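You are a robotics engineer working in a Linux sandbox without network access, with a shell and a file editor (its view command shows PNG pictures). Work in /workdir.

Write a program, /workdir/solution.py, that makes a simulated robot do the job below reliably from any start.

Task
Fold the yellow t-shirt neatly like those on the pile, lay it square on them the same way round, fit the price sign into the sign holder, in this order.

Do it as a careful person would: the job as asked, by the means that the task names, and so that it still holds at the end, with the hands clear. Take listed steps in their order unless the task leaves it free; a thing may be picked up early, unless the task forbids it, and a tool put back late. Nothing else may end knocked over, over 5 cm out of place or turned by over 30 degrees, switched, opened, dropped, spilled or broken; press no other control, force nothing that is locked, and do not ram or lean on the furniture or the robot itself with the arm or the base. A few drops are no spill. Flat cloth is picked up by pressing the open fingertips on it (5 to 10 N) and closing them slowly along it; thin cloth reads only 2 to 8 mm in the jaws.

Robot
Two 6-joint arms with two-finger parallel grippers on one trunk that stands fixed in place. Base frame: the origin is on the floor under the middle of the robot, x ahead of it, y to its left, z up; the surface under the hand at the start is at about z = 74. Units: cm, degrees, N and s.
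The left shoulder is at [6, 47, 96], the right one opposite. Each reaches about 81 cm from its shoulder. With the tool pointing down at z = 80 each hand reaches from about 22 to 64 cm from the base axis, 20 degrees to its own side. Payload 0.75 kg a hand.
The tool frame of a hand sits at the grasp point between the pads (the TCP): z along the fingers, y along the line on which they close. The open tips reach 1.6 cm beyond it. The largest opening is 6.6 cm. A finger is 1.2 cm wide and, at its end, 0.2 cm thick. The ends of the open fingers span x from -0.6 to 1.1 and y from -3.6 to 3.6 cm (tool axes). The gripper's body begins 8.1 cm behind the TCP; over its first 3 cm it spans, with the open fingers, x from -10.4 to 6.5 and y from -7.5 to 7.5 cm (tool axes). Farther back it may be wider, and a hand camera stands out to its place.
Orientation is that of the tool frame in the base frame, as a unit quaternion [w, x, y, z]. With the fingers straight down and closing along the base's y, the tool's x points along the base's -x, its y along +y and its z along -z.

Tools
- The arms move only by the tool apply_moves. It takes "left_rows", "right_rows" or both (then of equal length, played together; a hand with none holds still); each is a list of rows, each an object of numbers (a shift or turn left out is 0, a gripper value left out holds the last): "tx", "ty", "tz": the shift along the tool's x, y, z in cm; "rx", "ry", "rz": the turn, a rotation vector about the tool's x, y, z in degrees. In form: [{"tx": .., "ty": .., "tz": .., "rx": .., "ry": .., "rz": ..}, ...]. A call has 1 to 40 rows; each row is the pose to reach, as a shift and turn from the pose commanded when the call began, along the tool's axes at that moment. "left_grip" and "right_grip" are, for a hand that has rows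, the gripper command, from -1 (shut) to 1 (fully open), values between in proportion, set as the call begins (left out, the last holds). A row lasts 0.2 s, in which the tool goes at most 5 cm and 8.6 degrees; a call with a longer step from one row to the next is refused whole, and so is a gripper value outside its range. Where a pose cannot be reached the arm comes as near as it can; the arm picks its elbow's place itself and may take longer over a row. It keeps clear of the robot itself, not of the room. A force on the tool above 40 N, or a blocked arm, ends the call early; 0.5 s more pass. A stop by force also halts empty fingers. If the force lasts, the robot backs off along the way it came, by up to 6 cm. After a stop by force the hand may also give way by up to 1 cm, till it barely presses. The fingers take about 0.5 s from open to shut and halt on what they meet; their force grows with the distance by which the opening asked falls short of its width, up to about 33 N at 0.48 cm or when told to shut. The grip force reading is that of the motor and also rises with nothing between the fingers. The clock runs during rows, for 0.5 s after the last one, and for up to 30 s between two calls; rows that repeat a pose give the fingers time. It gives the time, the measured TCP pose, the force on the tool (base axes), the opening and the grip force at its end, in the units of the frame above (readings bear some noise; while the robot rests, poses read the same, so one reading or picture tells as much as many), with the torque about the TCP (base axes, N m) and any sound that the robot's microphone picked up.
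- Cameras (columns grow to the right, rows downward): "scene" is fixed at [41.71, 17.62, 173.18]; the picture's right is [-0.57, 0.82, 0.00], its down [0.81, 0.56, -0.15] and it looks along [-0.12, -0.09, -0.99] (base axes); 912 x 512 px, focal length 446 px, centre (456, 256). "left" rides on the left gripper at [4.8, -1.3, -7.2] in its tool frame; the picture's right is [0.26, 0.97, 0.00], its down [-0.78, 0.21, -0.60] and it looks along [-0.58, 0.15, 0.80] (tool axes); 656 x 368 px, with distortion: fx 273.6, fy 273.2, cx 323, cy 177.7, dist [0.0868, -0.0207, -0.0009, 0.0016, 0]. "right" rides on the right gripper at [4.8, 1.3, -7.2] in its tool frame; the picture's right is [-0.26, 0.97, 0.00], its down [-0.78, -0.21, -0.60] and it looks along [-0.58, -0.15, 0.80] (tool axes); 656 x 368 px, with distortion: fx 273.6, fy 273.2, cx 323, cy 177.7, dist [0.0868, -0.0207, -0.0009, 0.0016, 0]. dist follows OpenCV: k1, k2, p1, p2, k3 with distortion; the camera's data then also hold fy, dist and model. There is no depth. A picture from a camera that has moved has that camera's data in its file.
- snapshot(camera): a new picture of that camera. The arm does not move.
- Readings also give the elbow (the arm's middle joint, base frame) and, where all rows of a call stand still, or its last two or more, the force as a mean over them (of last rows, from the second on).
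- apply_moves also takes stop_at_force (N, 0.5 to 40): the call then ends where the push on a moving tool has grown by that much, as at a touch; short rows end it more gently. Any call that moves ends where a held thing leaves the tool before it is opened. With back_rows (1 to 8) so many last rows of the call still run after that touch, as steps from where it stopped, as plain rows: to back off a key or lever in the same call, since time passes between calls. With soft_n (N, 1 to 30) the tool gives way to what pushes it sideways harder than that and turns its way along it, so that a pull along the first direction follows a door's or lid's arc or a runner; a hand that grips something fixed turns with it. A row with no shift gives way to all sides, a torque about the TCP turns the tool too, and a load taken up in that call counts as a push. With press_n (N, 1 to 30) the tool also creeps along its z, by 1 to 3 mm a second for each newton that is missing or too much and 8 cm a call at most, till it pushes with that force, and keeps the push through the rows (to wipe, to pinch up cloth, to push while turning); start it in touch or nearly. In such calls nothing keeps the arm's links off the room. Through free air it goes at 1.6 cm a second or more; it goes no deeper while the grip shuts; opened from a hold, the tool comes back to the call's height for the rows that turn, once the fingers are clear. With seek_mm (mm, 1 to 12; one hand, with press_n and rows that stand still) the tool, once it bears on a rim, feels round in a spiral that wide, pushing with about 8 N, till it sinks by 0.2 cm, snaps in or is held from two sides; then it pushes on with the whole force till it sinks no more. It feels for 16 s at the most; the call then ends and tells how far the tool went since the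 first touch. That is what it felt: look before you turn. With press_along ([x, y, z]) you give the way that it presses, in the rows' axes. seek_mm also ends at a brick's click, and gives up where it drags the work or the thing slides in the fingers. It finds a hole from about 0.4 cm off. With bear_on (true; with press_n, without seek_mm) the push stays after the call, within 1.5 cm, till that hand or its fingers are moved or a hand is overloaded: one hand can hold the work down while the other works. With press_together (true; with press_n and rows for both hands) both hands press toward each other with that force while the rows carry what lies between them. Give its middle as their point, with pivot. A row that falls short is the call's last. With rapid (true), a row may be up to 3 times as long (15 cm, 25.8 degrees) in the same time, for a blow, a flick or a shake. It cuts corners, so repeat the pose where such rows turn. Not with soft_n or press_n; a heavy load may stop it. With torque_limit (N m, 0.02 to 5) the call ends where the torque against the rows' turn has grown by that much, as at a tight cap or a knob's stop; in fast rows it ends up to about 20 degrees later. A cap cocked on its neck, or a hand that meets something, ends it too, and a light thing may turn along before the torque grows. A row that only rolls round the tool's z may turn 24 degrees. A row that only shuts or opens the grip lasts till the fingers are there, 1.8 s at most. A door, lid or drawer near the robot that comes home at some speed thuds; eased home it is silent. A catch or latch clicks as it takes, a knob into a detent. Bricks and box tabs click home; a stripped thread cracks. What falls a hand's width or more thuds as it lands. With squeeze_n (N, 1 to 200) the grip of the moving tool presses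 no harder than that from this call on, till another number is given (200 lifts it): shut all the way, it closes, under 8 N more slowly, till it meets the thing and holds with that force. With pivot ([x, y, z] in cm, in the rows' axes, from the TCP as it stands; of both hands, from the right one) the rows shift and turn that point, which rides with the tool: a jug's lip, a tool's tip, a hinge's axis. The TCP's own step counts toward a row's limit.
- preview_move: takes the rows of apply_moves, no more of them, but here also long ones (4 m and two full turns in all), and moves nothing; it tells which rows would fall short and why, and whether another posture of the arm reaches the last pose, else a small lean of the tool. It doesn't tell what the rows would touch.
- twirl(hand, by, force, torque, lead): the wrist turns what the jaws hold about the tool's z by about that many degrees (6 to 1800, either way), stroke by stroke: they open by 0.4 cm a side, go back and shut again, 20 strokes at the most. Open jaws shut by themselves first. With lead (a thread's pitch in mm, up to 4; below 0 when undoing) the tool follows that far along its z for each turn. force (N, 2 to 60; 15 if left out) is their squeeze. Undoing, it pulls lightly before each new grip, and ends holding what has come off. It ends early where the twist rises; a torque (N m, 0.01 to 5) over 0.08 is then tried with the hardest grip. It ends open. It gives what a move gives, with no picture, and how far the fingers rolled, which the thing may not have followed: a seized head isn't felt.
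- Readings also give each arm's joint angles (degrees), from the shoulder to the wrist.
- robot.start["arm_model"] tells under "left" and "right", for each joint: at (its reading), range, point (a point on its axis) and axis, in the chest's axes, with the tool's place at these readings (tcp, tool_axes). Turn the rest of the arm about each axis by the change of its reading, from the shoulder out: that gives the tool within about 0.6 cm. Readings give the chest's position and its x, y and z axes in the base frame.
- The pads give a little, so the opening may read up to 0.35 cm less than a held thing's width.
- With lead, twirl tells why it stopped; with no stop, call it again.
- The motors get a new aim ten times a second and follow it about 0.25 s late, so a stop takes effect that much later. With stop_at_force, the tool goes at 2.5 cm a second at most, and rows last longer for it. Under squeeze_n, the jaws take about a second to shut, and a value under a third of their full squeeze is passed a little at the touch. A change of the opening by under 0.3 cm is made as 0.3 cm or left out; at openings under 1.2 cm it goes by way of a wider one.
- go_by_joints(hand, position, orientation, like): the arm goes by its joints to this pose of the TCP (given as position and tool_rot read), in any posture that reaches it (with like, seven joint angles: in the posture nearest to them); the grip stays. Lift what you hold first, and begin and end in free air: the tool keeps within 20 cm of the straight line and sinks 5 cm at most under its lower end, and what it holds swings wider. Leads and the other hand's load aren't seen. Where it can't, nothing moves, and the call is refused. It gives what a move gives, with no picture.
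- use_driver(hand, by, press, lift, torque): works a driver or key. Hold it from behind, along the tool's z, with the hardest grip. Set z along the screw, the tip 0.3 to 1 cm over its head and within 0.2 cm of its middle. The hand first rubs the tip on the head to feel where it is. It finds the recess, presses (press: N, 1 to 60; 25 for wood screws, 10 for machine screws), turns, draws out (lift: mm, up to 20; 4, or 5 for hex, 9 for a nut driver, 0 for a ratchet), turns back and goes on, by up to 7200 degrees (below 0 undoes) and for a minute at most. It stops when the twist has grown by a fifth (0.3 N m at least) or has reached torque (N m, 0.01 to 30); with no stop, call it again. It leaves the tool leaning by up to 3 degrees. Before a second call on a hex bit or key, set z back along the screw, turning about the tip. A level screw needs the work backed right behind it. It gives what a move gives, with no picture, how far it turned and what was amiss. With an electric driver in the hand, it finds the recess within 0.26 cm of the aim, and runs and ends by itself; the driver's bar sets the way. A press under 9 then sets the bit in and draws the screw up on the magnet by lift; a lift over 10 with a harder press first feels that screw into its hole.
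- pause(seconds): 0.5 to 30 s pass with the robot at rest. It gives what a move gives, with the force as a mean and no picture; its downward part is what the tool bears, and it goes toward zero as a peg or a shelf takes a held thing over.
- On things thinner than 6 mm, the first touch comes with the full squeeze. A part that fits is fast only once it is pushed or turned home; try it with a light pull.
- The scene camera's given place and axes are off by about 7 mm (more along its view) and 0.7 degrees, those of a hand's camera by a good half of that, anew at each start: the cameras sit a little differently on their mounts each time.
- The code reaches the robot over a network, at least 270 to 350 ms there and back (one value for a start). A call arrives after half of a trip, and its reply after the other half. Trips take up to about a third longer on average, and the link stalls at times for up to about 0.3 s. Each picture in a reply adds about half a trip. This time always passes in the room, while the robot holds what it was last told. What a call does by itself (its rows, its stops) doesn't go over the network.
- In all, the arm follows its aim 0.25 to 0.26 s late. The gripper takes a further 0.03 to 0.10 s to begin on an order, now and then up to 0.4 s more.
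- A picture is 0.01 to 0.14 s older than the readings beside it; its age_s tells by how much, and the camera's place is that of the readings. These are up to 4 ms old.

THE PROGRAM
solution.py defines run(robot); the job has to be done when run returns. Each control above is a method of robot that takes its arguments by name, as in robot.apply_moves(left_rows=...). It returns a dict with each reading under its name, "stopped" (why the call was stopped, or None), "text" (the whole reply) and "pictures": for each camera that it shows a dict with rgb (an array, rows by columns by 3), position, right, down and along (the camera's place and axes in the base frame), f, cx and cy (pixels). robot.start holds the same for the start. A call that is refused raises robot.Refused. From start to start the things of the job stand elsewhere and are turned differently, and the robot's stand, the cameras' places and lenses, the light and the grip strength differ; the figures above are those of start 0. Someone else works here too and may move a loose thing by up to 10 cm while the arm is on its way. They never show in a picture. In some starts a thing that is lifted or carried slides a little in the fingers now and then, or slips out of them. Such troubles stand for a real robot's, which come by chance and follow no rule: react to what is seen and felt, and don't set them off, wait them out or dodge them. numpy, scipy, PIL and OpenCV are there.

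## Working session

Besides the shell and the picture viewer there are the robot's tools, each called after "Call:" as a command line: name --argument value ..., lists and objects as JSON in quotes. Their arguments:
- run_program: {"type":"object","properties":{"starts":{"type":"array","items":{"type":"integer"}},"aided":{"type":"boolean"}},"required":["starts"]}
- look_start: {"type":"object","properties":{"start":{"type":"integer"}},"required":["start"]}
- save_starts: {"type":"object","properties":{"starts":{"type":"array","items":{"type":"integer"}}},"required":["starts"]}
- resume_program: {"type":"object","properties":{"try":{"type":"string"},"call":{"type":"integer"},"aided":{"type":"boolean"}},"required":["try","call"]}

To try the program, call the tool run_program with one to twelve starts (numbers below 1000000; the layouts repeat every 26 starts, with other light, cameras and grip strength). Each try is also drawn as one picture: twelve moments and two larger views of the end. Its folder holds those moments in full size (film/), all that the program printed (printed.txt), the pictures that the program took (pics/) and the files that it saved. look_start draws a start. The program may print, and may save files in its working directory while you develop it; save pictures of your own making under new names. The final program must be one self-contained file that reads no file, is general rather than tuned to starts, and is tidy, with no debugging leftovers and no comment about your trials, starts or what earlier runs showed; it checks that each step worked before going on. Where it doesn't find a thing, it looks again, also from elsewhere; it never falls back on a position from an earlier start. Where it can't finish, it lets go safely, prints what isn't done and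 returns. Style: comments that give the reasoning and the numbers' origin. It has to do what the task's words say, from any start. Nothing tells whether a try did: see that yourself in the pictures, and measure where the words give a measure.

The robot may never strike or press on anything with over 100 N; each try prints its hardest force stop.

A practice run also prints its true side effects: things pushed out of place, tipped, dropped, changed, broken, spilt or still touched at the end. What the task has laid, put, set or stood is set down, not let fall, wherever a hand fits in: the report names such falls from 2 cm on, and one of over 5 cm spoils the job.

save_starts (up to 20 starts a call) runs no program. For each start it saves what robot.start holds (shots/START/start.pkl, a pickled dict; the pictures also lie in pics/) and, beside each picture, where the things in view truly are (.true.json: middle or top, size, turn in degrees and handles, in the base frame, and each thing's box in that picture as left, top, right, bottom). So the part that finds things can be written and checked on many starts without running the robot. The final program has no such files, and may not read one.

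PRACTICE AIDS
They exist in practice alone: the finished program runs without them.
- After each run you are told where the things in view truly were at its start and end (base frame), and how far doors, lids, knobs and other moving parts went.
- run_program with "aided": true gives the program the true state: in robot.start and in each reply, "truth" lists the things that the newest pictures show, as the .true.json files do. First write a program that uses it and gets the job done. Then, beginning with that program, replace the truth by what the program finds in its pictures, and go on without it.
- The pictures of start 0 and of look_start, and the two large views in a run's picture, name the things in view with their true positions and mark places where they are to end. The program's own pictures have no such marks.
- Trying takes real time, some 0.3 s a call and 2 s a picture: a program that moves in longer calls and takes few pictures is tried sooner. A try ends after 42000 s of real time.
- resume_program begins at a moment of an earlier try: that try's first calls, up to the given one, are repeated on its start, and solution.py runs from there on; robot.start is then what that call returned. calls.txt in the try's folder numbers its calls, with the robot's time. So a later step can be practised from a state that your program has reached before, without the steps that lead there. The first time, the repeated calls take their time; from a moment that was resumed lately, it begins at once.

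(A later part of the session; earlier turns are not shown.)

```bash
cd /workdir && cat src/p1.py src/p6.py; cat final.sh mk.sh; cat src/dev.py
```

```text
"""Fold the yellow t-shirt, lay it on the pile, then fit the price sign into its holder.

Units are cm, degrees and N, in the base frame. A "heading" is an angle about the vertical,
0 being straight ahead.
"""
import copy
from typing import NamedTuple

import cv2
import numpy as np
from scipy import ndimage
from scipy.optimize import least_squares, minimize
from scipy.spatial.transform import Rotation as Rot

TABLE = 74.0
HANDS = ("left", "right")
SHOULDER = {"left": np.array([6.0, 47.0, 96.0]), "right": np.array([6.0, -47.0, 96.0])}
UP = np.array([0.0, 0.0, 1.0])
TIP = 1.6                       # the fingertips' reach beyond the TCP
HELD = 0.08                     # cloth in the jaws reads 0.12 cm or more, empty jaws 0.05 at most

# Sizes of the things, as measured on them.
PILE_LONG, PILE_WIDE, PILE_TOP = 22.9, 18.9, 78.2
STACK_TOP = 81.5                # with the folded shirt on it
SIGN_WIDE, SIGN_THICK, SIGN_HIGH = 5.0, 1.2, 5.0
HOLDER_LONG, HOLDER_WIDE, HOLDER_TOP = 8.0, 4.15, 76.0
SLOT_FLOOR = 74.6
MAY_STAY = (3.6, 22.0)          # a pile moved and turned by less is safely within 5 cm and 30 degrees

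# The shirt is doubled across first, on the pile. Both long folds then come from one move: it hangs
# from its right crease and is laid on the pile again with a turn of direction at the left crease.
HALF = 22.2                     # from the hem to the pinches that leave the hem level with the shoulders
NECK = 21.8                     # from the cross fold to the neck then
SEAM = 14.1                     # from the middle to the pinches at the side seams, 1.8 cm inside them
SLEEVE = 22.3                   # from the middle to the pinches at the sleeves' ends
SPREAD_FROM = (-1.0, -2.5)      # the hands' line, about the hem: it lands that much ahead and to the left
CREASE = 8.1                    # from the middle to the long folds, which bulge by 1 cm more
NEAR_PINCH, FAR_PINCH = 2.4, 19.8   # from the cross fold to the left and the right hand's pinch
TRAIL = 25.5                    # the doubled shirt is laid over this way, so that it trails flat
DOUBLED = (-11.2, CREASE - 4.7)  # its fold's middle on the pile: both pinches have the pile under them


class Trouble(Exception):
    """A step did not work; the message says what was seen or felt."""


class Slip(Trouble):
    """The shirt has left the fingers."""


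# ---------------------------------------------------------------- geometry

def vec(*values):
    return np.array(values, float)


def at(point, z):
    """The point moved to height z."""
    return vec(point[0], point[1], z)


def unit(v):
    return v / np.linalg.norm(v)


def way(heading):
    angle = np.radians(heading)
    return np.stack([np.cos(angle), np.sin(angle), 0 * angle], -1)


def heading_of(v):
    return np.degrees(np.arctan2(v[..., 1], v[..., 0]))


def wrap(angle):
    return (angle + 180) % 360 - 180


def nearest_turn(angle, target, period=180):
    """The angle, plus whole periods, that is nearest to the target."""
    return angle + period * round((target - angle) / period)


def ramp(x, zero, one):
    return np.clip((x - zero) / (one - zero), 0, 1)


def combinations(*ranges):
    return np.stack(np.meshgrid(*ranges, indexing="ij"), -1).reshape(-1, len(ranges)).astype(float)


class Place:
    """A point on the table with a heading: the frame in which a flat thing is described."""

    def __init__(self, origin, heading):
        self.origin, self.heading = at(origin, 0), float(heading)
        self.ahead, self.left = way(heading), way(heading + 90)

    def __call__(self, ahead, left=0.0, z=0.0):
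        return self.origin + self.ahead * ahead + self.left * left + UP * z

    def to_base(self, points):
        return self.origin + points @ np.array([self.ahead, self.left, UP])

    def to_own(self, points):
        return (points - self.origin) @ np.array([self.ahead, self.left, UP]).T

    def gap(self, other):
        """How far another place is from this one, and by how much it is turned."""
        return np.linalg.norm(other.origin - self.origin), abs(wrap(other.heading - self.heading))

    def near(self, other, cm, degrees):
        return bool(np.all(np.array(self.gap(other)) <= (cm, degrees)))

    def outside(self, points, long, wide):
        """How far points lie outside a rectangle about the origin; negative within it."""
        own = np.abs(self.to_own(points))
        return np.maximum(own[..., 0] - long / 2, own[..., 1] - wide / 2)


    # ------------------------------------------------------------ the sign

    def sign_grip(self, place):
        """The tool's turn for a sign at that place: in its plane, tipped just enough for the holder."""
        holder = self.room.holder
        tilt = next((tilt for tilt in range(0, 45, 5) if posture("right", holder(0, 0, 85), aim(holder.heading, tilt))[0] > 1), 45)
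        return aim(place.heading, tilt)

    def close_view(self, place):
        """The right hand's view of a place, from where its open fingers frame it."""
        turn = self.sign_grip(place)
        back = 2 + 3 * np.linalg.norm(turn.apply(UP)[:2])         # a tipped hand looks farther ahead
        point, turn = leaned("right", place(-back, 0, 84.5), turn, 0.5)
        if np.linalg.norm(self.arms.pose("right")[0] - point) > 25:
            self.arms.go("right", leaned("right", at(point, 95), turn))
        self.arms.go("right", leaned("right", point + UP * 3, turn), jaws=6.6)
        self.arms.settle("right", (point, turn), tries=2, step=2, hold=1)
        return self.hand_view("right")

    def straddle(self, place, floor):
        """Bring the open fingertips down on both sides of a sign that stands on that floor, to
        half its height. False if they meet something on the way."""
        arms, pose = self.arms, (place(0, 0, floor + SIGN_HIGH / 2 + TIP), self.sign_grip(place))
        arms.settle("right", (pose[0] + UP * 5, pose[1]), tries=2, step=2, jaws=4.5)
        return arms.creep("right", pose, (3.3, 1.5, 0, 0), stop_at_force=18) and np.linalg.norm(pose[0] - arms.pose("right")[0]) < 1

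    def shut_on_sign(self):
        self.arms.set_jaws({"right": 0})
        self.taken_at["right"] = self.arms.pose("right")

    def rise(self):
        """Draw the hand straight up, by just enough to clear the sign or the holder."""
        self.arms.creep("right", self.arms.pose("right"), (1.2, 1.6, 2.6, 4.2))

    def leave_sign(self):
        """Open the jaws a little, so that the sign comes to rest but can't topple. Then clear it."""
        arms = self.arms
        for more in (0.6, 2.5):
            arms.set_jaws({"right": arms.opening("right") + more})
        self.rise()
        arms.lift(["right"], 4)
        self.taken_at.clear()

    def holds_sign(self, width=SIGN_THICK):
        return abs(self.arms.opening("right") - width) < 0.45

    def find_sign_again(self):
        room = self.room
        room.sign = self.find("sign", lambda view: find_sign(view, room.holder), room.sign.origin, room.holder(-10), room.holder(10))
        log('SIGN', room.sign)  #DEV

    def take_sign(self, sign, floor):
        """Lift the sign that stands there. Gives the grip: its foot and turn in the tool's frame;
        None if it isn't held."""
        if self.straddle(sign, floor):
            self.shut_on_sign()
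            point, turn = self.arms.pose("right")
            upright = aim(heading_of(turn.apply([0, 1, 0])) - 90)
            foot = sign(0, 0, floor) - point
            foot -= upright.apply([0, 1, 0]) * (foot @ upright.apply([0, 1, 0]))     # the jaws centre it
            if self.holds_sign():
                self.rise()
            if self.holds_sign():
                return turn.inv().apply(foot), turn.inv() * upright
        self.leave_sign()
        return None

    def pick_sign(self):
        """Take the sign from the table by its top. Gives the grip."""
        room = self.room
        for _ in range(8):
            view = self.close_view(room.sign)
            sign, look = fit_closely(view, room.sign, SIGN_TOP_LOOK, FALLEN_SIGN_LOOK)
            if look is FALLEN_SIGN_LOOK:
                self.stand_sign_up(top_edge(view, sign))
            elif look is SIGN_TOP_LOOK:
                grip = self.take_sign(Place(sign.origin, nearest_turn(sign.heading, room.holder.heading)), TABLE)
                if grip:
                    return grip
            self.find_sign_again()
        raise Trouble("the sign cannot be picked up")

    def stand_sign_up(self, lying):
        """Take the fallen sign across its width, and stand it aside with the hand tipped the other
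        way. Where the arm has no room for that, the sign is laid there with its top toward the arm."""
        arms, room = self.arms, self.room
        goal, options = room.sign_aside(), []
        for tilt, roll in combinations(range(-30, 51, 5), (0, 180)):
            point, turn = touching(lying(1, 0, TABLE + 0.1), lying.heading + 180, tilt)
            point = point + UP * max(TABLE + 0.1 - point[2] + TIP * np.cos(np.radians(tilt)), 0)
            pick = (point, turn * Rot.from_euler("z", roll, degrees=True))
            foot, ease = lying(-SIGN_HIGH / 2, 0, TABLE + SIGN_THICK / 2) - point, room.ease(pick)
            for upright, yaw in combinations((0, 1), range(0, 360, 20)) if ease > 0 else ():
                change = Rot.from_euler("z", yaw, degrees=True) * Rot.from_rotvec(-90 * upright * lying.left, degrees=True)
                put = (goal(0, 0, TABLE + SIGN_THICK / 2 * (1 - upright)) - change.apply(foot), change * pick[1])
                spare, askew = min(ease, room.ease(put)), abs(wrap(lying.heading + yaw + 180 - bearing("right", goal.origin)))
                if spare > 0:
                    options.append((min(spare, 1.5) + (3 if upright else -askew / 30) - change.magnitude() / 5, len(options), pick, put))
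        if not options:
            raise Trouble("the fallen sign lies out of reach")
        pick, put = max(options)[2:]
        log('STAND UP', pick[0], pick[1].apply(UP), put[0], put[1].apply(UP))  #DEV
        arms.touch_down({"right": pick}, {"right": 6.6})
        self.shut_on_sign()
        # If the jaws tip the sign onto its side, the same move still brings its top up.
        if self.holds_sign(SIGN_WIDE) or self.holds_sign():
            arms.go("right", *[leaned("right", at(point, 84), turn, 0.5) for point, turn in (pick, put)], step=3)
            self.set_down(put)
            room.sign = goal
        else:
            self.release(["right"], 6.6)

    def set_down(self, pose):
        """Lower the sign till it rests on the table, with the hand in about this pose, and let go."""
        arms = self.arms
        arms.creep("right", pose, (3, 1.5, 0.5), stop_at_force=14)
        arms.press("right", 4)
        # A sign that has slid in the fingers lands early, by half its height at most.
        if arms.pose("right")[0][2] > pose[0][2] + SIGN_HIGH / 2:
            raise Trouble("the arm cannot set the sign down")
        self.leave_sign()

    @staticmethod
    def sign_pose(place, z, grip):
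        """The tool's pose that puts the held sign's foot at that place and height."""
        foot, upright = grip
        turn = aim(place.heading) * upright.inv()
        return at(place.origin, z) - turn.apply(foot), turn

    def stand_sign_aside(self, grip):
        """Stand the held sign on a free part of the table, and see that it stays."""
        place = self.room.sign_aside()
        self.arms.go("right", self.sign_pose(place, HOLDER_TOP + 4, grip), step=3)
        if self.holds_sign():
            self.set_down(self.sign_pose(place, TABLE, grip))
        self.room.sign = place
        self.find_sign_again()

    def insert_sign(self, slot, grip):
        """Lower the sign into the slot, feeling round for it if the sign lands on the rim.
        True if it has sunk in."""
        arms = self.arms

        def depth():
            point, turn = arms.pose("right")
            log('FOOT', point + turn.apply(grip[0]))  #DEV
            return HOLDER_TOP - (point + turn.apply(grip[0]))[2]

        arms.go("right", self.sign_pose(slot, HOLDER_TOP + 4, grip), step=3)
        if not self.holds_sign():
            return False
        arms.creep("right", self.sign_pose(slot, HOLDER_TOP, grip), (2.5, 1.4, 0.6, 0.1, -0.3))
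        arms.play({"right": [arms.aimed["right"]] * 10}, **arms.pressing("right", 3))
        if depth() < 1 and self.holds_sign():
            arms.play({"right": [arms.aimed["right"]] * 8}, seek_mm=5, **arms.pressing("right", 4))
        # The soft arm may be bent against the slot's side, and would spring back on letting go.
        arms.play({"right": [arms.aimed["right"]] * 8}, soft_n=1)
        return self.holds_sign() and depth() > 0.65

    def sign_is_home(self, slot):
        """Look at the sign in its holder, and right it between the jaws if it leans."""
        for _ in range(3):
            view = self.close_view(slot)
            slot, top = fit_closely(view, slot, HOLDER_LOOK)[0] or slot, fit_closely(view, slot, SEATED_SIGN_LOOK)[0]
            log('SEATED', top and slot.to_own(top.origin))  #DEV
            # Upright, its top is within 0.45 cm of the slot's middle. It is 0.6 cm or more off if
            # the sign has a corner caught on the rim, or leans sideways in the slot's play.
            if top and np.all(np.abs(slot.to_own(top.origin)[:2]) < (0.55, 0.5)):
                return True
            if self.straddle(slot, SLOT_FLOOR):
                self.arms.set_jaws({"right": SIGN_THICK + 0.2})
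            self.leave_sign()
        return False

    def fit_sign(self):
        room = self.room
        self.find_sign_again()
        # After a miss the aim is varied by what the look at the holder may be off.
        for count, offset in enumerate([(0, 0), (0, 0), (-0.3, 0.2), (0.3, -0.2), (-0.3, -0.2), (0.3, 0.2)]):
            slot = fit_closely(self.close_view(room.holder), room.holder, HOLDER_LOOK)[0] or room.holder
            grip = self.pick_sign()
            if self.insert_sign(Place(slot(*offset), slot.heading), grip):
                self.leave_sign()
                room.sign = slot
                if self.sign_is_home(slot):
                    return
                if count > 2:
                    raise Trouble("the sign looks askew in its holder")
                grip = self.take_sign(slot, SLOT_FLOOR)
            else:
                self.rise()
            if grip and self.holds_sign():
                self.stand_sign_aside(grip)
            else:
                self.find_sign_again()
        raise Trouble("the sign does not go into the slot")

    # ------------------------------------------------------------ the whole

    def attempt(self, what, step):
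        """Carry out a step and clear the hands. If it fails, say what is not done, and why."""
        try:
            step()
        except (Trouble, self.robot.Refused) as trouble:
            print(f"Not done: {what}; {trouble}.")
            log('TROUBLE', trouble)  #DEV
            return False
        finally:
            self.let_go()
        return True


def run(robot):
    job = Job(robot)
    if job.attempt("any part of the job", job.survey):
        # The pile goes back to its place, and the sign into its holder, even if the fold fails.
        done = [job.attempt("folding the t-shirt onto the pile", job.fold_shirt),
                job.attempt("pushing the pile back", job.push_pile),
                job.attempt("fitting the price sign", job.fit_sign),
                # The sign may have stood in the way of a push.
                job.attempt("leaving the pile in its place", job.return_pile)]
        if all(done):
            print("Done: the t-shirt lies folded on the pile, and the price sign is in its holder.")
#!/bin/sh
cd /workdir; cat src/p1.py src/p2.py src/p3.py src/p4.py src/p5.py src/p6.py | grep -v '#DEV' > ${1:-solution.py}
#!/bin/sh
cd /workdir; cat src/p1.py src/p2.py src/p3.py src/p4.py src/p5.py src/p6.py src/dev.py dev/$1.py > solution.py

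import time, pickle, sys
_F=open('log.txt','w'); _T0=time.time(); _N=[0]
def log(*a): print(*[np.round(x,2) if isinstance(x,(np.ndarray,float)) else x for x in a],file=_F,flush=True)
Place.__repr__=lambda s:'(%.1f %.1f h%.1f)'%(s.origin[0],s.origin[1],s.heading)
def _note(s,hands):
    L=s.reply; f=sys._getframe(1)
    while isinstance(f.f_locals.get('self'),Arms) and f.f_code.co_name not in('park',): f=f.f_back
    extra=[l[:150] for l in L['text'].split('\n') if l and not l.startswith(('clock','left_','right_','chest','stops so far')) and 'joints allow' not in l]
    log(f"[{_N[0]} {f.f_code.co_name} t={L['clock']} w={time.time()-_T0:.0f}]",' | '.join(f"{h[0]} {np.round(L[h+'_position'],1)} e{np.round(s.lag(h),1)} F{np.round(L[h+'_ft_force']).astype(int)} o{L[h+'_opening']} g{L[h+'_grip_force']} q{np.round(L[h+'_joint angles'][3:]).astype(int)}" for h in hands),extra or '')
Arms.note=_note
def balls(q): return np.array([(0,0,.8,q[0]),(0,0,-2,q[1]),(0,0,-5,q[2])]+[(0,y,-q[3],q[4]) for y in np.linspace(-q[5],q[5],5)]+[(-q[6],y,-q[7],q[8]) for y in(-1,1)]+[(-5,0,-11,q[9]),(q[10],0,-q[11],q[12])]+[(0,0,-z,q[13]) for z in(13,16,19,22)])
BS=[balls([.8,1.5,2.2,9.5,2,5.5,8.2,8.5,2.5,2,4.5,9,2,3.]),balls([0.8,1.2,2.1,8.4,1.5,5.1,8.4,11.,1.2,1.9,4.2,9.,1.7,4.9])]
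def gap(a,b):
    return min((np.linalg.norm((a[0]+a[1].apply(B[:,:3]))[:,None]-(b[0]+b[1].apply(B[:,:3])),axis=-1)-B[:,3][:,None]-B[:,3]).min() for B in BS)
_play=Arms.play
def play(self,rows,*a,**k):
    for h,p in rows.items():
        m=min(posture(h,*q)[0] for q in p)
        if m<0: log('   REACH',_N[0]+1,h,round(m,1))
    n=len(next(iter(rows.values()))); g=[gap(*[rows[h][i] if h in rows else self.aimed[h] for h in HANDS]) for i in range(0,n,2)]
    if min(g)<1: log('   GAP',_N[0]+1,round(min(g),1),int(np.argmin(g))*2,n)
    return _play(self,rows,*a,**k)
Arms.play=play
TRUTH={}
class Spy:
    def __init__(s,r): s.r=r; s.start=r.start; s.Refused=r.Refused; s.keep(r.start); s.saved=[]; s.last=r.start
    def keep(s,res):
        T={}
        for t in res.get('truth') or []: T.setdefault(t['name'],[]).append(t)
        TRUTH.update(T); return T
    def __getattr__(s,k):
        def f(**a):
            res=getattr(s.r,k)(**a); _N[0]+=1
            if 'left_position' in res: s.last=res
            if k=='snapshot':
                T=s.keep(res); s.saved.append({'n':_N[0],'camera':a['camera'],'truth':T,**{q:v for q,v in s.last.items() if q not in('pictures','truth','text')}}); pickle.dump(s.saved,open('snaps.pkl','wb'))
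                log('  snap',_N[0],a['camera'],*([('own',t['own_corners'],t['neck'],t['top_z']) for t in T.get('yellow t-shirt',[])] if a['camera']=='scene' else [(t['centre'],t['yaw'],t['tilt']) for t in T.get('price sign',[])]),*[(t['centre'][:2],t['yaw']+90) for t in T.get('folded yellow t-shirt',[])])
            return res
        return f
_run=run
def run(robot):
    try: main(Spy(robot))
    except Exception as e:
        import traceback; log(traceback.format_exc()); print('EXC',repr(e)[:200])
def cheat(self,spots,cloth):
    t=TRUTH.get('yellow t-shirt')
    if t:
        o=np.array(t[0]['own_corners'])*vec(1,1,0); log('TIPS %.1f %.1f'%(np.linalg.norm(spots['right']-o[2]),np.linalg.norm(spots['left']-o[3])))
    return spots
Job.cheat=cheat
Job.force=lambda s,what,count:False
def rel(P):
    t=TRUTH.get('yellow t-shirt')
    if not t: return
    t=t[0]; c=P.to_own(np.array(t['corners']))[:,:2]; c=c[np.argsort(np.arctan2(c[:,1],c[:,0]))]
    log('   REL',P.to_own(np.array(t['own_corners']+[t['neck']]))[:,:2].ravel().round(1).tolist(),c.ravel().round(1).tolist(),t['top_z'])
def state(j,tag,P=None):
    v=next(j.views()); log('STATE',tag,TRUTH.get('yellow t-shirt',[0])[0])
    if P: rel(P)
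    return v
```

```bash
cd /workdir && cat src/p3.py
```

```text
# ---------------------------------------------------------------- pictures

class Camera:
    """The camera of a picture, shifted and turned from where the picture says it is."""

    def __init__(self, picture, shift=np.zeros(3), turn=Rot.identity()):
        self.position = np.array(picture["position"], float) + shift
        self.axes = turn.apply([picture["right"], picture["down"], picture["along"]])
        self.focal = vec(picture["f"], picture.get("fy", picture["f"]))
        self.centre = vec(picture["cx"], picture["cy"])
        self.dist = picture.get("dist")

    def project(self, points):
        own = (points - self.position) @ self.axes.T
        xy = own[..., :2] / np.maximum(own[..., 2:], 1e-3)
        if self.dist is not None:
            k1, k2, p1, p2, k3 = self.dist
            x, y = xy[..., 0], xy[..., 1]
            r2 = np.minimum(x * x + y * y, 3.0)       # the model folds back beyond the picture
            radial = 1 + k1 * r2 + k2 * r2 ** 2 + k3 * r2 ** 3
            xy = np.stack([x * radial + 2 * p1 * x * y + p2 * (r2 + 2 * x * x),
                           y * radial + p1 * (r2 + 2 * y * y) + 2 * p2 * x * y], -1)
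        return xy * self.focal + self.centre


class View(Camera):
    """A picture, sorted into the colours of the job."""

    def __init__(self, picture, shift=np.zeros(3), turn=Rot.identity()):
        super().__init__(picture, shift, turn)
        # Colour ratios are taken relative to the green table's, which cancels the camera's
        # colour cast and most of the shadows.
        rgb = cv2.GaussianBlur(picture["rgb"].astype(np.float32), (0, 0), 0.7)
        r, g, b = np.moveaxis(np.log(rgb + 4), -1, 0)
        ratios = np.stack([r - g, b - g, g], -1)
        greenish = (r - g < -0.1) & (b - g < -0.05) & (rgb[..., 1] > 50)
        table_colour = np.median(ratios[greenish], axis=0) if greenish.mean() > 0.02 else vec(-0.19, -0.25, 4.8)
        red, blue, light = np.moveaxis(ratios - table_colour, -1, 0).astype(np.float32)
        # Clusters as (red, blue): table (0, 0), cloth (0.4, -0.4), holder (0.7, -0.05), sign and
        # robot (0.3, 0.2), the print's mountain (0.1, 0.6) and sun (1.05, -0.15).
        neutral = ramp(blue + 0.5 * red, 0.08, 0.26) * ramp(red, 0.60, 0.45) * ramp(blue - red, 0.45, 0.30)
        self.maps = {
            "table": ramp(red, 0.26, 0.10) * ramp(red, -0.26, -0.16) * ramp(blue, 0.20, 0.10),
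            "cloth": ramp(red, 0.12, 0.30) * ramp(blue + 1.3 * np.maximum(red - 0.42, 0), -0.05, -0.25),
            "holder": ramp(red, 0.25, 0.55) * ramp(blue, -0.32, -0.20) * ramp(light, -0.05, -0.25),
            "grey": neutral * ramp(light, 0.25, 0.05),
            "sign": ramp(red, 0.06, 0.24) * ramp(red, 0.60, 0.45) * ramp(blue, -0.15, -0.02) * ramp(light, -0.1, -0.4),
            "sign top": neutral * ramp(red - blue, 0.42, 0.26),     # it may glare as bright as the table
            "mountain": ramp(blue, 0.35, 0.50) * ramp(light, -1.0, -0.8),
            "sun": ramp(red, 0.75, 0.90) * ramp(light, -0.65, -0.50),
            "light": light,
        }

    def sample(self, colour, points):
        """How much the picture shows of a colour at these points; NaN where they are out of view."""
        uv = self.project(points)
        return ndimage.map_coordinates(self.maps[colour], [uv[..., 1], uv[..., 0]], order=1, cval=np.nan)

    def sees(self, points):
        return ~np.isnan(self.sample("table", points))


class Chart:
    """A grid over the ground that the arms can reach, to see pictures as from straight above."""
    STEP = 0.25
    POINTS = np.stack(np.meshgrid(np.arange(15, 95, STEP), np.arange(-50, 75, STEP), 0.0, indexing="ij"), -1)[:, :, 0]

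    @classmethod
    def of(cls, view, colour, z):
        return view.sample(colour, cls.POINTS + UP * z)

    @classmethod
    def cells(cls, points):
        cells = np.round((points - cls.POINTS[0, 0])[..., :2] / cls.STEP).astype(np.int32)
        return np.clip(cells, 0, np.array(cls.POINTS.shape[:2], np.int32) - 1)

    @classmethod
    def read(cls, chart, points):
        return chart[tuple(np.moveaxis(cls.cells(points), -1, 0))]

    @classmethod
    def blobs(cls, mask, least):
        """The connected parts of at least that area (cm2), each as its points, largest first."""
        labels, count = ndimage.label(mask)
        sizes = np.bincount(labels.ravel(), minlength=count + 1) * cls.STEP ** 2
        return [cls.POINTS[labels == k] for k in np.argsort(-sizes) if k and sizes[k] >= least]


class Outline:
    """The edge of an upright prism, to be matched against the edge of a colour in a picture.

    corners run counter-clockwise in the thing's own frame. A side that faces the camera ends in
    the picture at the thing's foot, any other at its top.
    """
    STEPS = np.array([-1, -0.6, -0.2, 0.2, 0.6, 1])[:, None, None]      # across an edge, from within

    def __init__(self, colour, corners, foot, top, closed=True, spacing=0.5):
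        corners = np.array(corners, float)
        points, normals = [], []
        for a, b in list(zip(corners, np.roll(corners, -1, 0)))[:None if closed else -1]:
            count = max(1, round(np.linalg.norm(b - a) / spacing))
            points += [[*(a + (b - a) * (i + 0.5) / count), 0] for i in range(count)]
            normals += [unit(vec(b[1] - a[1], a[0] - b[0], 0))] * count
        self.colour, self.foot, self.top = colour, foot, top
        self.corners, self.points, self.normals = np.pad(corners, ((0, 0), (0, 1))), np.array(points), np.array(normals)

    def edge(self, view, place):
        """Points along the edge as the camera sees it, and the outward directions there."""
        points = place.to_base(self.points)
        normals = place.to_base(self.normals) - place.origin
        points[:, 2] = np.where(np.sum((view.position - points) * normals, -1) > 0, self.foot, self.top)
        return points, normals

    def contrast(self, view, place, band):
        """Per edge point, the colour's share just inside minus just outside; NaN if unseen."""
        points, normals = self.edge(view, place)
        shares = view.sample(self.colour, points + normals * self.STEPS * band)
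        return shares[:3].mean(0) - shares[3:].mean(0)

    def match(self, view, place, band):
        """The share of the edge that is in view, and its mean contrast there."""
        contrast = self.contrast(view, place, band)
        seen = ~np.isnan(contrast)
        return seen.mean(), contrast[seen].mean() if seen.any() else 0.0


class Block(Outline):
    """The outline of a small box, whose upright edges are a large part of what is seen."""

    def edge(self, view, place):
        rays = np.vstack([place.to_base(self.corners + UP * z) for z in (self.foot, self.top)]) - view.position
        level = view.position + rays * (self.top - view.position[2]) / rays[:, 2:]
        hull = level[cv2.convexHull(level[:, :2].astype(np.float32), returnPoints=False).ravel()]
        sides = np.roll(hull, -1, 0) - hull
        lengths = np.linalg.norm(sides, axis=1)
        along = (np.arange(len(self.points)) + 0.5) / len(self.points) * lengths.sum()
        side = np.searchsorted(np.cumsum(lengths), along)
        ahead = sides[side] / lengths[side, None]
        return hull[side] + ahead * (along - (np.cumsum(lengths) - lengths)[side])[:, None], np.cross(ahead, UP)


def descend(cost, start, steps):
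    start = np.array(start, float)
    simplex = np.vstack([start, start + np.diag(steps)])
    return minimize(cost, start, method="Nelder-Mead",
                    options={"initial_simplex": simplex, "xatol": 0.01, "fatol": 0.01})


def fit(view, outlines, guesses, bands):
    """The place, near one of the guesses, where the outlines match best; bands narrow in turn."""
    def cost(x, band):
        return -sum(np.nansum(outline.contrast(view, Place(x, x[2]), band)) for outline in outlines)

    size = np.linalg.norm(outlines[0].points, axis=1).mean()
    found = sorted(([*guess.origin[:2], guess.heading] for guess in guesses), key=lambda x: cost(x, bands[0]))[:4]
    for band in bands:
        fits = [descend(lambda x: cost(x, band), x, [band, band, np.degrees(band / size)]) for x in found]
        found = [min(fits, key=lambda result: result.fun).x]
    return Place(found[0], found[0][2])


def box(long, wide):
    return [(-long / 2, -wide / 2), (long / 2, -wide / 2), (long / 2, wide / 2), (-long / 2, wide / 2)]


def mirrored(right_half):
    return right_half + [(ahead, -left) for ahead, left in right_half[::-1]]


def print_outlines(neck, z):
    """The sun and the blue mountain on the chest, for a shirt with its neck points that far ahead."""
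    sun = [(neck - 12 + 1.5 * np.cos(a), -2.35 + 1.5 * np.sin(a)) for a in np.arange(12) * np.pi / 6]
    mountain = [(neck - 17.2, 0.3), (neck - 15.3, -0.6), (neck - 13, 1.0), (neck - 13, 2.4), (neck - 17.2, 5.2)]
    return [Outline("sun", sun, z, z), Outline("mountain", mountain, z, z)]


def top_outlines(z):
    """The sign's top face from close behind it, and the edge where its darker end face begins."""
    corners = box(SIGN_WIDE, SIGN_THICK)
    return [Outline("sign top", corners, z, z, spacing=0.2), Outline("light", corners[::-3], z, z, closed=False, spacing=0.3)]


# A folded shirt from above, about the middle of its box, collar ahead.
FOLDED = mirrored([(-11, -4), (-10.3, -8.4), (0, -8.9), (8.8, -9), (9.6, -6.9), (11, -5.1), (9.9, -2)])
PILE_LOOK = [Outline("cloth", FOLDED, TABLE + 1, PILE_TOP - 0.3), *print_outlines(11, PILE_TOP)]
PACKET_LOOK = print_outlines(10.5, STACK_TOP)
# The spread shirt's lower half, about the middle of its hem.
FLAT_LOOK = [Outline("cloth", [(20, 15.5), (0, 15.5), (0, -15.5), (20, -15.5)], TABLE, TABLE + 0.4, closed=False)]
# The print of the doubled shirt on the pile, about the middle of its fold.
DOUBLED_LOOK = print_outlines(NECK, PILE_TOP + 1)
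HOLDER_LOOK = [Block("holder", box(HOLDER_LONG, HOLDER_WIDE), TABLE + 0.5, HOLDER_TOP, spacing=0.25)]
# The lower half of the standing sign mirrors the table's green.
SIGN_LOOK = [Block("sign", box(SIGN_WIDE, SIGN_THICK), TABLE + SIGN_HIGH / 2, TABLE + SIGN_HIGH, spacing=0.2)]
SIGN_TOP_LOOK, SEATED_SIGN_LOOK = top_outlines(TABLE + SIGN_HIGH), top_outlines(SLOT_FLOOR + SIGN_HIGH)
FALLEN_SIGN_LOOK = [Block("sign", box(SIGN_WIDE, SIGN_HIGH), TABLE + SIGN_THICK / 2, TABLE + SIGN_THICK, spacing=0.3)]


def fingertip_offset(view, empty, tip, along):
    """Where a picture shows the shut fingers' tip, less where it is read; None if it is hidden.

    The fingers are the grey wedge that the picture without hands doesn't show.
    """
    ray = tip - view.position
    place = Place(tip, heading_of(along - ray * along[2] / ray[2]))
    steps = np.arange(-6, 6, 0.1)
    own = np.stack(np.meshgrid(steps, steps, tip[2], indexing="ij"), -1)[:, :, 0]
    points = place.to_base(own)
    labels, count = ndimage.label(ndimage.binary_opening(view.sample("grey", points) - empty.sample("grey", points) > 0.4))
    if not count:
        return None
    wedge = own[labels == np.bincount(labels.ravel())[1:].argmax() + 1]
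    back = wedge[:, 0].max() - wedge[:, 0]
    end = wedge[back < 0.25].mean(0)
    # The wedge widens by 0.9 cm for each cm; the gripper's body, if it hides the tip, is blunt.
    widths = [np.ptp(wedge[back < depth, 1]) for depth in (0.55, 1.55)]
    if widths[0] > 1.3 or not 0.8 < widths[1] < 3 or not view.sees(place(end[0] + 1, end[1], tip[2])[None])[0]:
        return None
    return place(end[0] + 0.3, end[1]) - place.origin


def fit_errors(picture, sightings):
    """The errors of the scene camera (shift, turn) and of both arms, from sightings of fingertips.

    A sighting is (hand, pose as read, the tip's pixel). An arm's waist and forearm are read
    wrongly by angles that cancel at the tip when the tool points down, 64 cm from the waist's
    axis and 20 cm from the forearm's; with a straight wrist the tip is up to 3 cm off.
    """
    def misfit(x):
        camera = Camera(picture, x[:3], Rot.from_rotvec(x[3:6], degrees=True))
        errors = dict(zip(HANDS, x[6:].reshape(2, 4)))
        terms = [x[:6] / vec(0.6, 0.6, 1.0, 0.6, 0.6, 0.6)]
        for waist, roll, dx, dy in errors.values():
            terms.append([waist / 1.3, (roll + 3.2 * waist) / 0.6, dx / 0.3, dy / 0.3])
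        for hand, read, pixel in sightings:
            point, turn = true_pose(hand, read, errors[hand])
            tip = point + TIP * turn.apply(UP)
            off = (camera.project(tip) - pixel) / camera.focal * (camera.position - tip)[2] / 0.15
            terms.append(off / (1 + off @ off / 9) ** 0.25)       # a stray sighting counts less
        return np.concatenate(terms)

    x = least_squares(misfit, np.zeros(14)).x
    return (x[:3], Rot.from_rotvec(x[3:6], degrees=True)), dict(zip(HANDS, x[6:].reshape(2, 4)))


def mount_error(view, point, turn):
    """How far a hand's camera sits from its given place, in the axes of the tool at that pose.
    It is told by the dark open fingers against the table; None if they don't stand out."""
    # A finger's last 2 cm as the camera sees it: its inner edge, its tip and its back.
    finger = np.array([(-0.32, 3.3, -0.4), (0.06, 3.3, TIP), (1.1, 3.3, 1.5), (1.42, 4.32, -0.5)])
    points, normals = [], []
    for side in (1, -1):
        corners = point + turn.apply(finger * (1, side, 1))
        for a, b in zip(corners, corners[1:]):
            points += list(np.linspace(a, b, 10)[1:-1])
            normals += [side * unit(np.cross(b - a, a - view.position))] * 8

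    def contrast(shift, band):
        light = ramp(view.sample("light", points - turn.apply(shift) + normals * Outline.STEPS * band), -1.5, -0.3)
        return np.nan_to_num(light[3:] - light[:3]).mean(0)

    shift = max(combinations(*[np.arange(-1.6, 1.7, 0.4)] * 3), key=lambda shift: contrast(shift, 0.5).sum())
    for band in (0.5, 0.25, 0.1):
        shift = descend(lambda shift: -contrast(shift, band).sum(), shift, [band] * 3).x
    log('MOUNT', shift, contrast(shift, 0.15).reshape(2, -1).mean(1))  #DEV
    return shift if contrast(shift, 0.15).reshape(2, -1).mean(1).min() > 0.35 else None


# ---------------------------------------------------------------- finding things

def table_top(view, z=TABLE):
    """The part of the chart at height z that has the table behind it."""
    green = Chart.blobs(Chart.of(view, "table", z) > 0.5, 30)
    mask = np.zeros(Chart.POINTS.shape[:2], np.uint8)
    if green:
        cells = Chart.cells(np.vstack([part for part in green if len(part) > len(green[0]) / 8]))
        cv2.fillConvexPoly(mask, cv2.convexHull(cells[:, ::-1].copy()), 1)
    return mask > 0


def best_small_thing(view, looks, blobs, band):
    """Fit each look to each blob. Gives the place that stands out best, or None."""
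    found = []
    for blob in blobs:
        for look in looks:
            place = fit(view, look, [Place(blob.mean(0), heading) for heading in range(0, 180, 15)], (2 * band, band))
            seen, contrast = look[0].match(view, place, 2 * band)
            points, normals = look[0].edge(view, place)
            on_table = np.nanmean(view.sample("table", points + normals)) if seen else 0
            if seen > 0.7 and contrast > 0.48 and on_table > 0.4:
                found.append((contrast + 0.3 * on_table, len(found), place))
    return max(found)[2] if found else None


def find_holder(view):
    brown = ndimage.binary_opening(Chart.of(view, "holder", HOLDER_TOP) > 0.5) & table_top(view, HOLDER_TOP)
    brown &= distance("right", Chart.POINTS) < 85
    blobs = [blob for blob in Chart.blobs(brown, 8) if len(blob) * Chart.STEP ** 2 < 70]
    found = best_small_thing(view, [HOLDER_LOOK], blobs, 0.4)
    return found and Place(found.origin, nearest_turn(found.heading, 90))


def fit_closely(view, near, *looks):
    """A small thing near that place in a hand camera's picture: its place and the look that fits
    it best, or twice None."""
    found = []
    for look in looks:
        turns = range(-30, 46, 15) if look is FALLEN_SIGN_LOOK else (-12, 0, 12)
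        guesses = [Place(near(ahead, left), near.heading + turn)
                   for ahead, left, turn in combinations(range(-2, 3), np.arange(-2, 2.1, 0.5), turns)]
        place = fit(view, look, guesses, (0.6, 0.3, 0.15))
        seen, contrast = look[0].match(view, place, 0.3)
        if seen > 0.5 and contrast > 0.3:
            found.append((contrast, len(found), place, look))
    log('CLOSE', [(round(float(f[0]), 2), f[1], f[2], looks.index(f[3])) for f in sorted(found)[-1:]])  #DEV
    return max(found)[2:] if found else (None, None)


def top_edge(view, lying):
    """The fallen sign's place, headed to its top edge: its pale text lies nearer to that."""
    own = combinations(*[np.arange(-2.1, 2.11, 0.05)] * 2, [TABLE + SIGN_THICK])
    light = np.nan_to_num(view.sample("light", lying.to_base(own)), nan=-9)
    text = own[light > (np.median(light) + np.percentile(light, 98)) / 2].mean(0)
    log('TEXT', lying, text)  #DEV
    return Place(lying.origin, lying.heading + nearest_turn(0, heading_of(text), 90))


def find_sign(view, holder):
    """The place of the sign, standing or fallen; None if it isn't seen."""
    dark = (Chart.of(view, "sign", TABLE + 4) > 0.5) & ndimage.binary_erosion(table_top(view, TABLE + 4), iterations=2)
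    dark &= (holder.outside(Chart.POINTS, HOLDER_LONG, HOLDER_WIDE) > 0) & (distance("right", Chart.POINTS) < 85)
    blobs = [blob for blob in Chart.blobs(ndimage.binary_opening(dark), 2.5) if len(blob) * Chart.STEP ** 2 < 45]
    found = best_small_thing(view, [SIGN_LOOK, FALLEN_SIGN_LOOK], blobs, 0.35)
    return found and Place(found.origin, nearest_turn(found.heading, holder.heading))


def find_pile(view, near=None):
    """The pile's place, collar ahead: anywhere, or within 12 cm of where it was."""
    cloth = ndimage.binary_fill_holes(Chart.of(view, "cloth", PILE_TOP) > 0.5)
    spots = Chart.POINTS[::8, ::8][ndimage.binary_dilation(cloth, iterations=16)[::8, ::8]]
    headings = range(-180, 180, 12) if near is None else near.heading + np.arange(-36, 37, 12)
    suns = [blob.mean(0) for blob in Chart.blobs(Chart.of(view, "sun", PILE_TOP) > 0.5, 2) if len(blob) < 300]
    guesses = [Place(sun + way(heading) + 2.35 * way(heading + 90), heading) for sun in suns for heading in headings]
    guesses += [Place(spot, heading) for spot in spots for heading in headings if abs(wrap(heading)) < 50]
    guesses = [guess for guess in guesses if near is None or np.linalg.norm(guess.origin - near.origin) < 12]
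    if not guesses:
        return None
    place = fit(view, PILE_LOOK, guesses, (2, 1, 0.5))
    seen, contrast = PILE_LOOK[0].match(view, place, 1)
    log('   FIND PILE', place, seen, contrast)  #DEV
    return place if seen > 0.3 and contrast > 0.4 else None


class Likeness:
    """How the pile with the shirt on it looked at a known place, to find it again after a push."""
    POINTS = combinations(np.arange(-15, 15.1, 0.5), np.arange(-13, 13.1, 0.5), [STACK_TOP - 0.5])

    def __init__(self, view, place):
        self.colours = self.read(view, place)

    def read(self, view, place):
        return np.array([view.sample(colour, place.to_base(self.POINTS)) for colour in ("cloth", "sun", "mountain")])

    def misfit(self, view, x):
        errors = np.sum((self.read(view, Place(x, x[2])) - self.colours) ** 2 * vec(1, 3, 3)[:, None], 0)
        return 1.0 if np.isnan(errors).mean() > 0.65 else np.nanmean(errors)

    def find(self, view, near):
        guesses = ([*guess.origin[:2], guess.heading] for guess in around(near, 12, 18))
        best = min((descend(lambda x: self.misfit(view, x), x, (1, 1, 4))
                    for x in sorted(guesses, key=lambda x: self.misfit(view, x))[:4]), key=lambda result: result.fun)
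        log('   LIKENESS', best.x, best.fun)  #DEV
        return Place(best.x, best.x[2]) if best.fun < 0.12 else None


def around(place, spread, turn):
    """Places within that many cm and degrees of a place."""
    steps = np.arange(-spread, spread + 0.1, 2)
    return [Place(place(ahead, left), place.heading + angle)
            for ahead in steps for left in steps for angle in np.arange(-turn, turn + 0.1, 6)]


def loose_cloth(view, pile):
    """The points of the table that the loose shirt covers in the picture, or None."""
    cloth = ndimage.binary_opening(ndimage.binary_fill_holes(Chart.of(view, "cloth", TABLE) > 0.5), iterations=2)
    hidden = np.zeros(cloth.shape, np.uint8)
    corners = np.pad(box(PILE_LONG + 2, PILE_WIDE + 2), ((0, 0), (0, 1)))
    rays = np.vstack([pile.to_base(corners + UP * z) for z in (TABLE, PILE_TOP)]) - view.position
    shadow = view.position + rays * (TABLE - view.position[2]) / rays[:, 2:]
    cv2.fillConvexPoly(hidden, cv2.convexHull(Chart.cells(shadow)[:, ::-1].copy()), 1)
    blobs = Chart.blobs(cloth & (hidden == 0) & table_top(view), 25)
    return blobs[0] if blobs else None


def sleeve_ends(cloth, skew=0.0):
    """The right and the left sleeve's end: the two points of the cloth that lie farthest apart.

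    With a skew, the right one is the outermost in a direction turned by that angle.
    """
    hull = cloth[cv2.convexHull(cloth[:, :2].astype(np.float32), returnPoints=False).ravel()]
    gaps = np.linalg.norm(hull[:, None] - hull, axis=-1)
    right, left = sorted(hull[list(np.unravel_index(gaps.argmax(), gaps.shape))], key=lambda end: end[1])
    return hull[(hull @ way(heading_of(right - left) + skew)).argmax()], left


def whole_in_view(view, cloth):
    return all(view.sees(cloth + way(heading) * 1.5 + UP * TABLE).all() for heading in (0, 90, 180, 270))


def blob_near(view, colour, z, point, radius):
    """The largest patch of a colour whose middle is near a point, or None."""
    blobs = Chart.blobs(Chart.of(view, colour, z) > 0.5, 2)
    return next((blob for blob in blobs if np.linalg.norm(blob.mean(0) - at(point, 0)) < radius), None)


def find_flat(view, guess):
    """The middle of the line for the cross fold, if the shirt lies spread out about there."""
    hem = fit(view, FLAT_LOOK, around(Place(guess(-HALF), guess.heading), 8, 18), (2, 1, 0.5))
    seen, contrast = FLAT_LOOK[0].match(view, hem, 1)
    mountain = blob_near(view, "mountain", TABLE + 1, hem(27, 2.5), 7)
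    covered = 1 - np.mean(view.sample("table", hem.to_base(combinations((8, 16, 24, 27), range(-10, 11, 5), [TABLE]))) > 0.5)
    log('FLAT', guess, hem, seen, contrast, covered, None if mountain is None else np.percentile(hem.to_own(mountain)[:, :2], [5, 50], axis=0).ravel())  #DEV
    if seen < 0.5 or contrast < 0.4 or covered < 0.9:
        return None
    if mountain is None:
        # The shoulders, which were not held up, may lie flopped over the print. A shirt that is
        # rolled up hides it too, but is short and lies askew.
        line = Place(hem(HALF), hem.heading)
        return line if guess.to_own(line.origin)[0] < 5.5 and guess.gap(line)[1] < 14 else None
    # The mountain's foot is 25.5 cm from the hem, unless the hem is tucked under.
    tucked = 25.5 - np.percentile(hem.to_own(mountain)[:, 0], 5)
    return Place(hem(HALF - tucked * (tucked > 1.5)), hem.heading)


def find_doubled(view, guess):
    """The middle of the fold, if the shirt lies doubled about there."""
    chest = fit(view, DOUBLED_LOOK, around(guess, 4, 12), (2, 1, 0.5))
    # The fold lies about half as askew as the print.
    heading = guess.heading + 0.6 * (chest.heading - guess.heading)
    fold = Place(chest(NECK - 14) - way(heading) * (NECK - 14), heading)
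    seen, contrast = DOUBLED_LOOK[1].match(view, chest, 1)
    log('DOUBLED', guess, fold, guess.to_own(fold.origin)[:2], chest.heading - guess.heading, seen, contrast)  #DEV
    return fold if seen > 0.5 and contrast > 0.3 and guess.gap(fold)[0] < 4 else None


def find_collar(view, near, z):
    """The middle of the neck, near that place, or None. The collar's seam shows as a dark line:
    part of an ellipse, whose lowest point is 6.8 cm from the neck."""
    angles = np.radians(np.arange(-68, 41, 3))
    lines = np.array([np.stack([2.7 - (9.5 + out) * np.cos(angles), (6.7 + out) * np.sin(angles), np.full(len(angles), z)], -1)
                      for out in (-0.45, 0, 0.45)])

    def darkness(place):
        inner, seam, outer = view.sample("light", place.to_base(lines))
        return np.nan_to_num(np.clip(np.minimum(inner, outer) - seam, -0.04, 0.08)).mean()

    neck = max((Place(near(*shift), near.heading) for shift in combinations(*[np.arange(-3, 3.1, 0.2)] * 2)), key=darkness)
    log('COLLAR', near.to_own(neck.origin)[:2], round(darkness(neck), 3))  #DEV
    return neck if darkness(neck) > 0.03 else None


def find_packet(view, pile):
    """The place of the folded shirt on the pile, as told by its print; None if that isn't on top."""
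    packet = fit(view, PACKET_LOOK, around(pile, 4, 18), (2, 1, 0.5))
    seen, contrast = PACKET_LOOK[1].match(view, packet, 1)
    log('PACKET', pile.to_own(packet.origin)[:2], packet.heading - pile.heading, contrast)  #DEV
    return packet if seen > 0.5 and contrast > 0.25 else None


def jutting(view, pile):
    """How far cloth juts out beyond the pile's box."""
    cloth = blob_near(view, "cloth", PILE_TOP + 1, pile.origin, 10)
    return np.inf if cloth is None else np.percentile(pile.outside(cloth, PILE_LONG, PILE_WIDE), 99.7)
```

```bash
cd /workdir && ls runs | tail -5; ls runs/048* | head -30; for d in runs/048*/*/; do echo "== $d"; grep -hE "^(SLEEVE|DOUBLED \(|COLLAR|PACKET|HEM|TROUBLE|FLAT \()" $d/log.txt | cut -c1-170; done 2>/dev/null | head -230
```

```text
048_start259
048_start261
048_start268
048_start270
048_start287
runs/048_start246:
calls.txt
film
film.png
log.txt
pics
printed.txt
snaps.pkl
solution.py

runs/048_start247:
calls.txt
film
film.png
log.txt
pics
printed.txt
snaps.pkl
solution.py

runs/048_start249:
calls.txt
film
film.png
log.txt
pics
printed.txt
snaps.pkl
solution.py

== runs/048_start246/film/
== runs/048_start246/pics/
== runs/048_start247/film/
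== runs/048_start247/pics/
== runs/048_start249/film/
== runs/048_start249/pics/
== runs/048_start250/film/
== runs/048_start250/pics/
== runs/048_start251/film/
== runs/048_start251/pics/
== runs/048_start253/film/
== runs/048_start253/pics/
== runs/048_start256/film/
== runs/048_start256/pics/
== runs/048_start259/film/
== runs/048_start259/pics/
== runs/048_start261/film/
== runs/048_start261/pics/
== runs/048_start268/film/
== runs/048_start268/pics/
== runs/048_start270/film/
== runs/048_start270/pics/
== runs/048_start287/film/
== runs/048_start287/pics/
```

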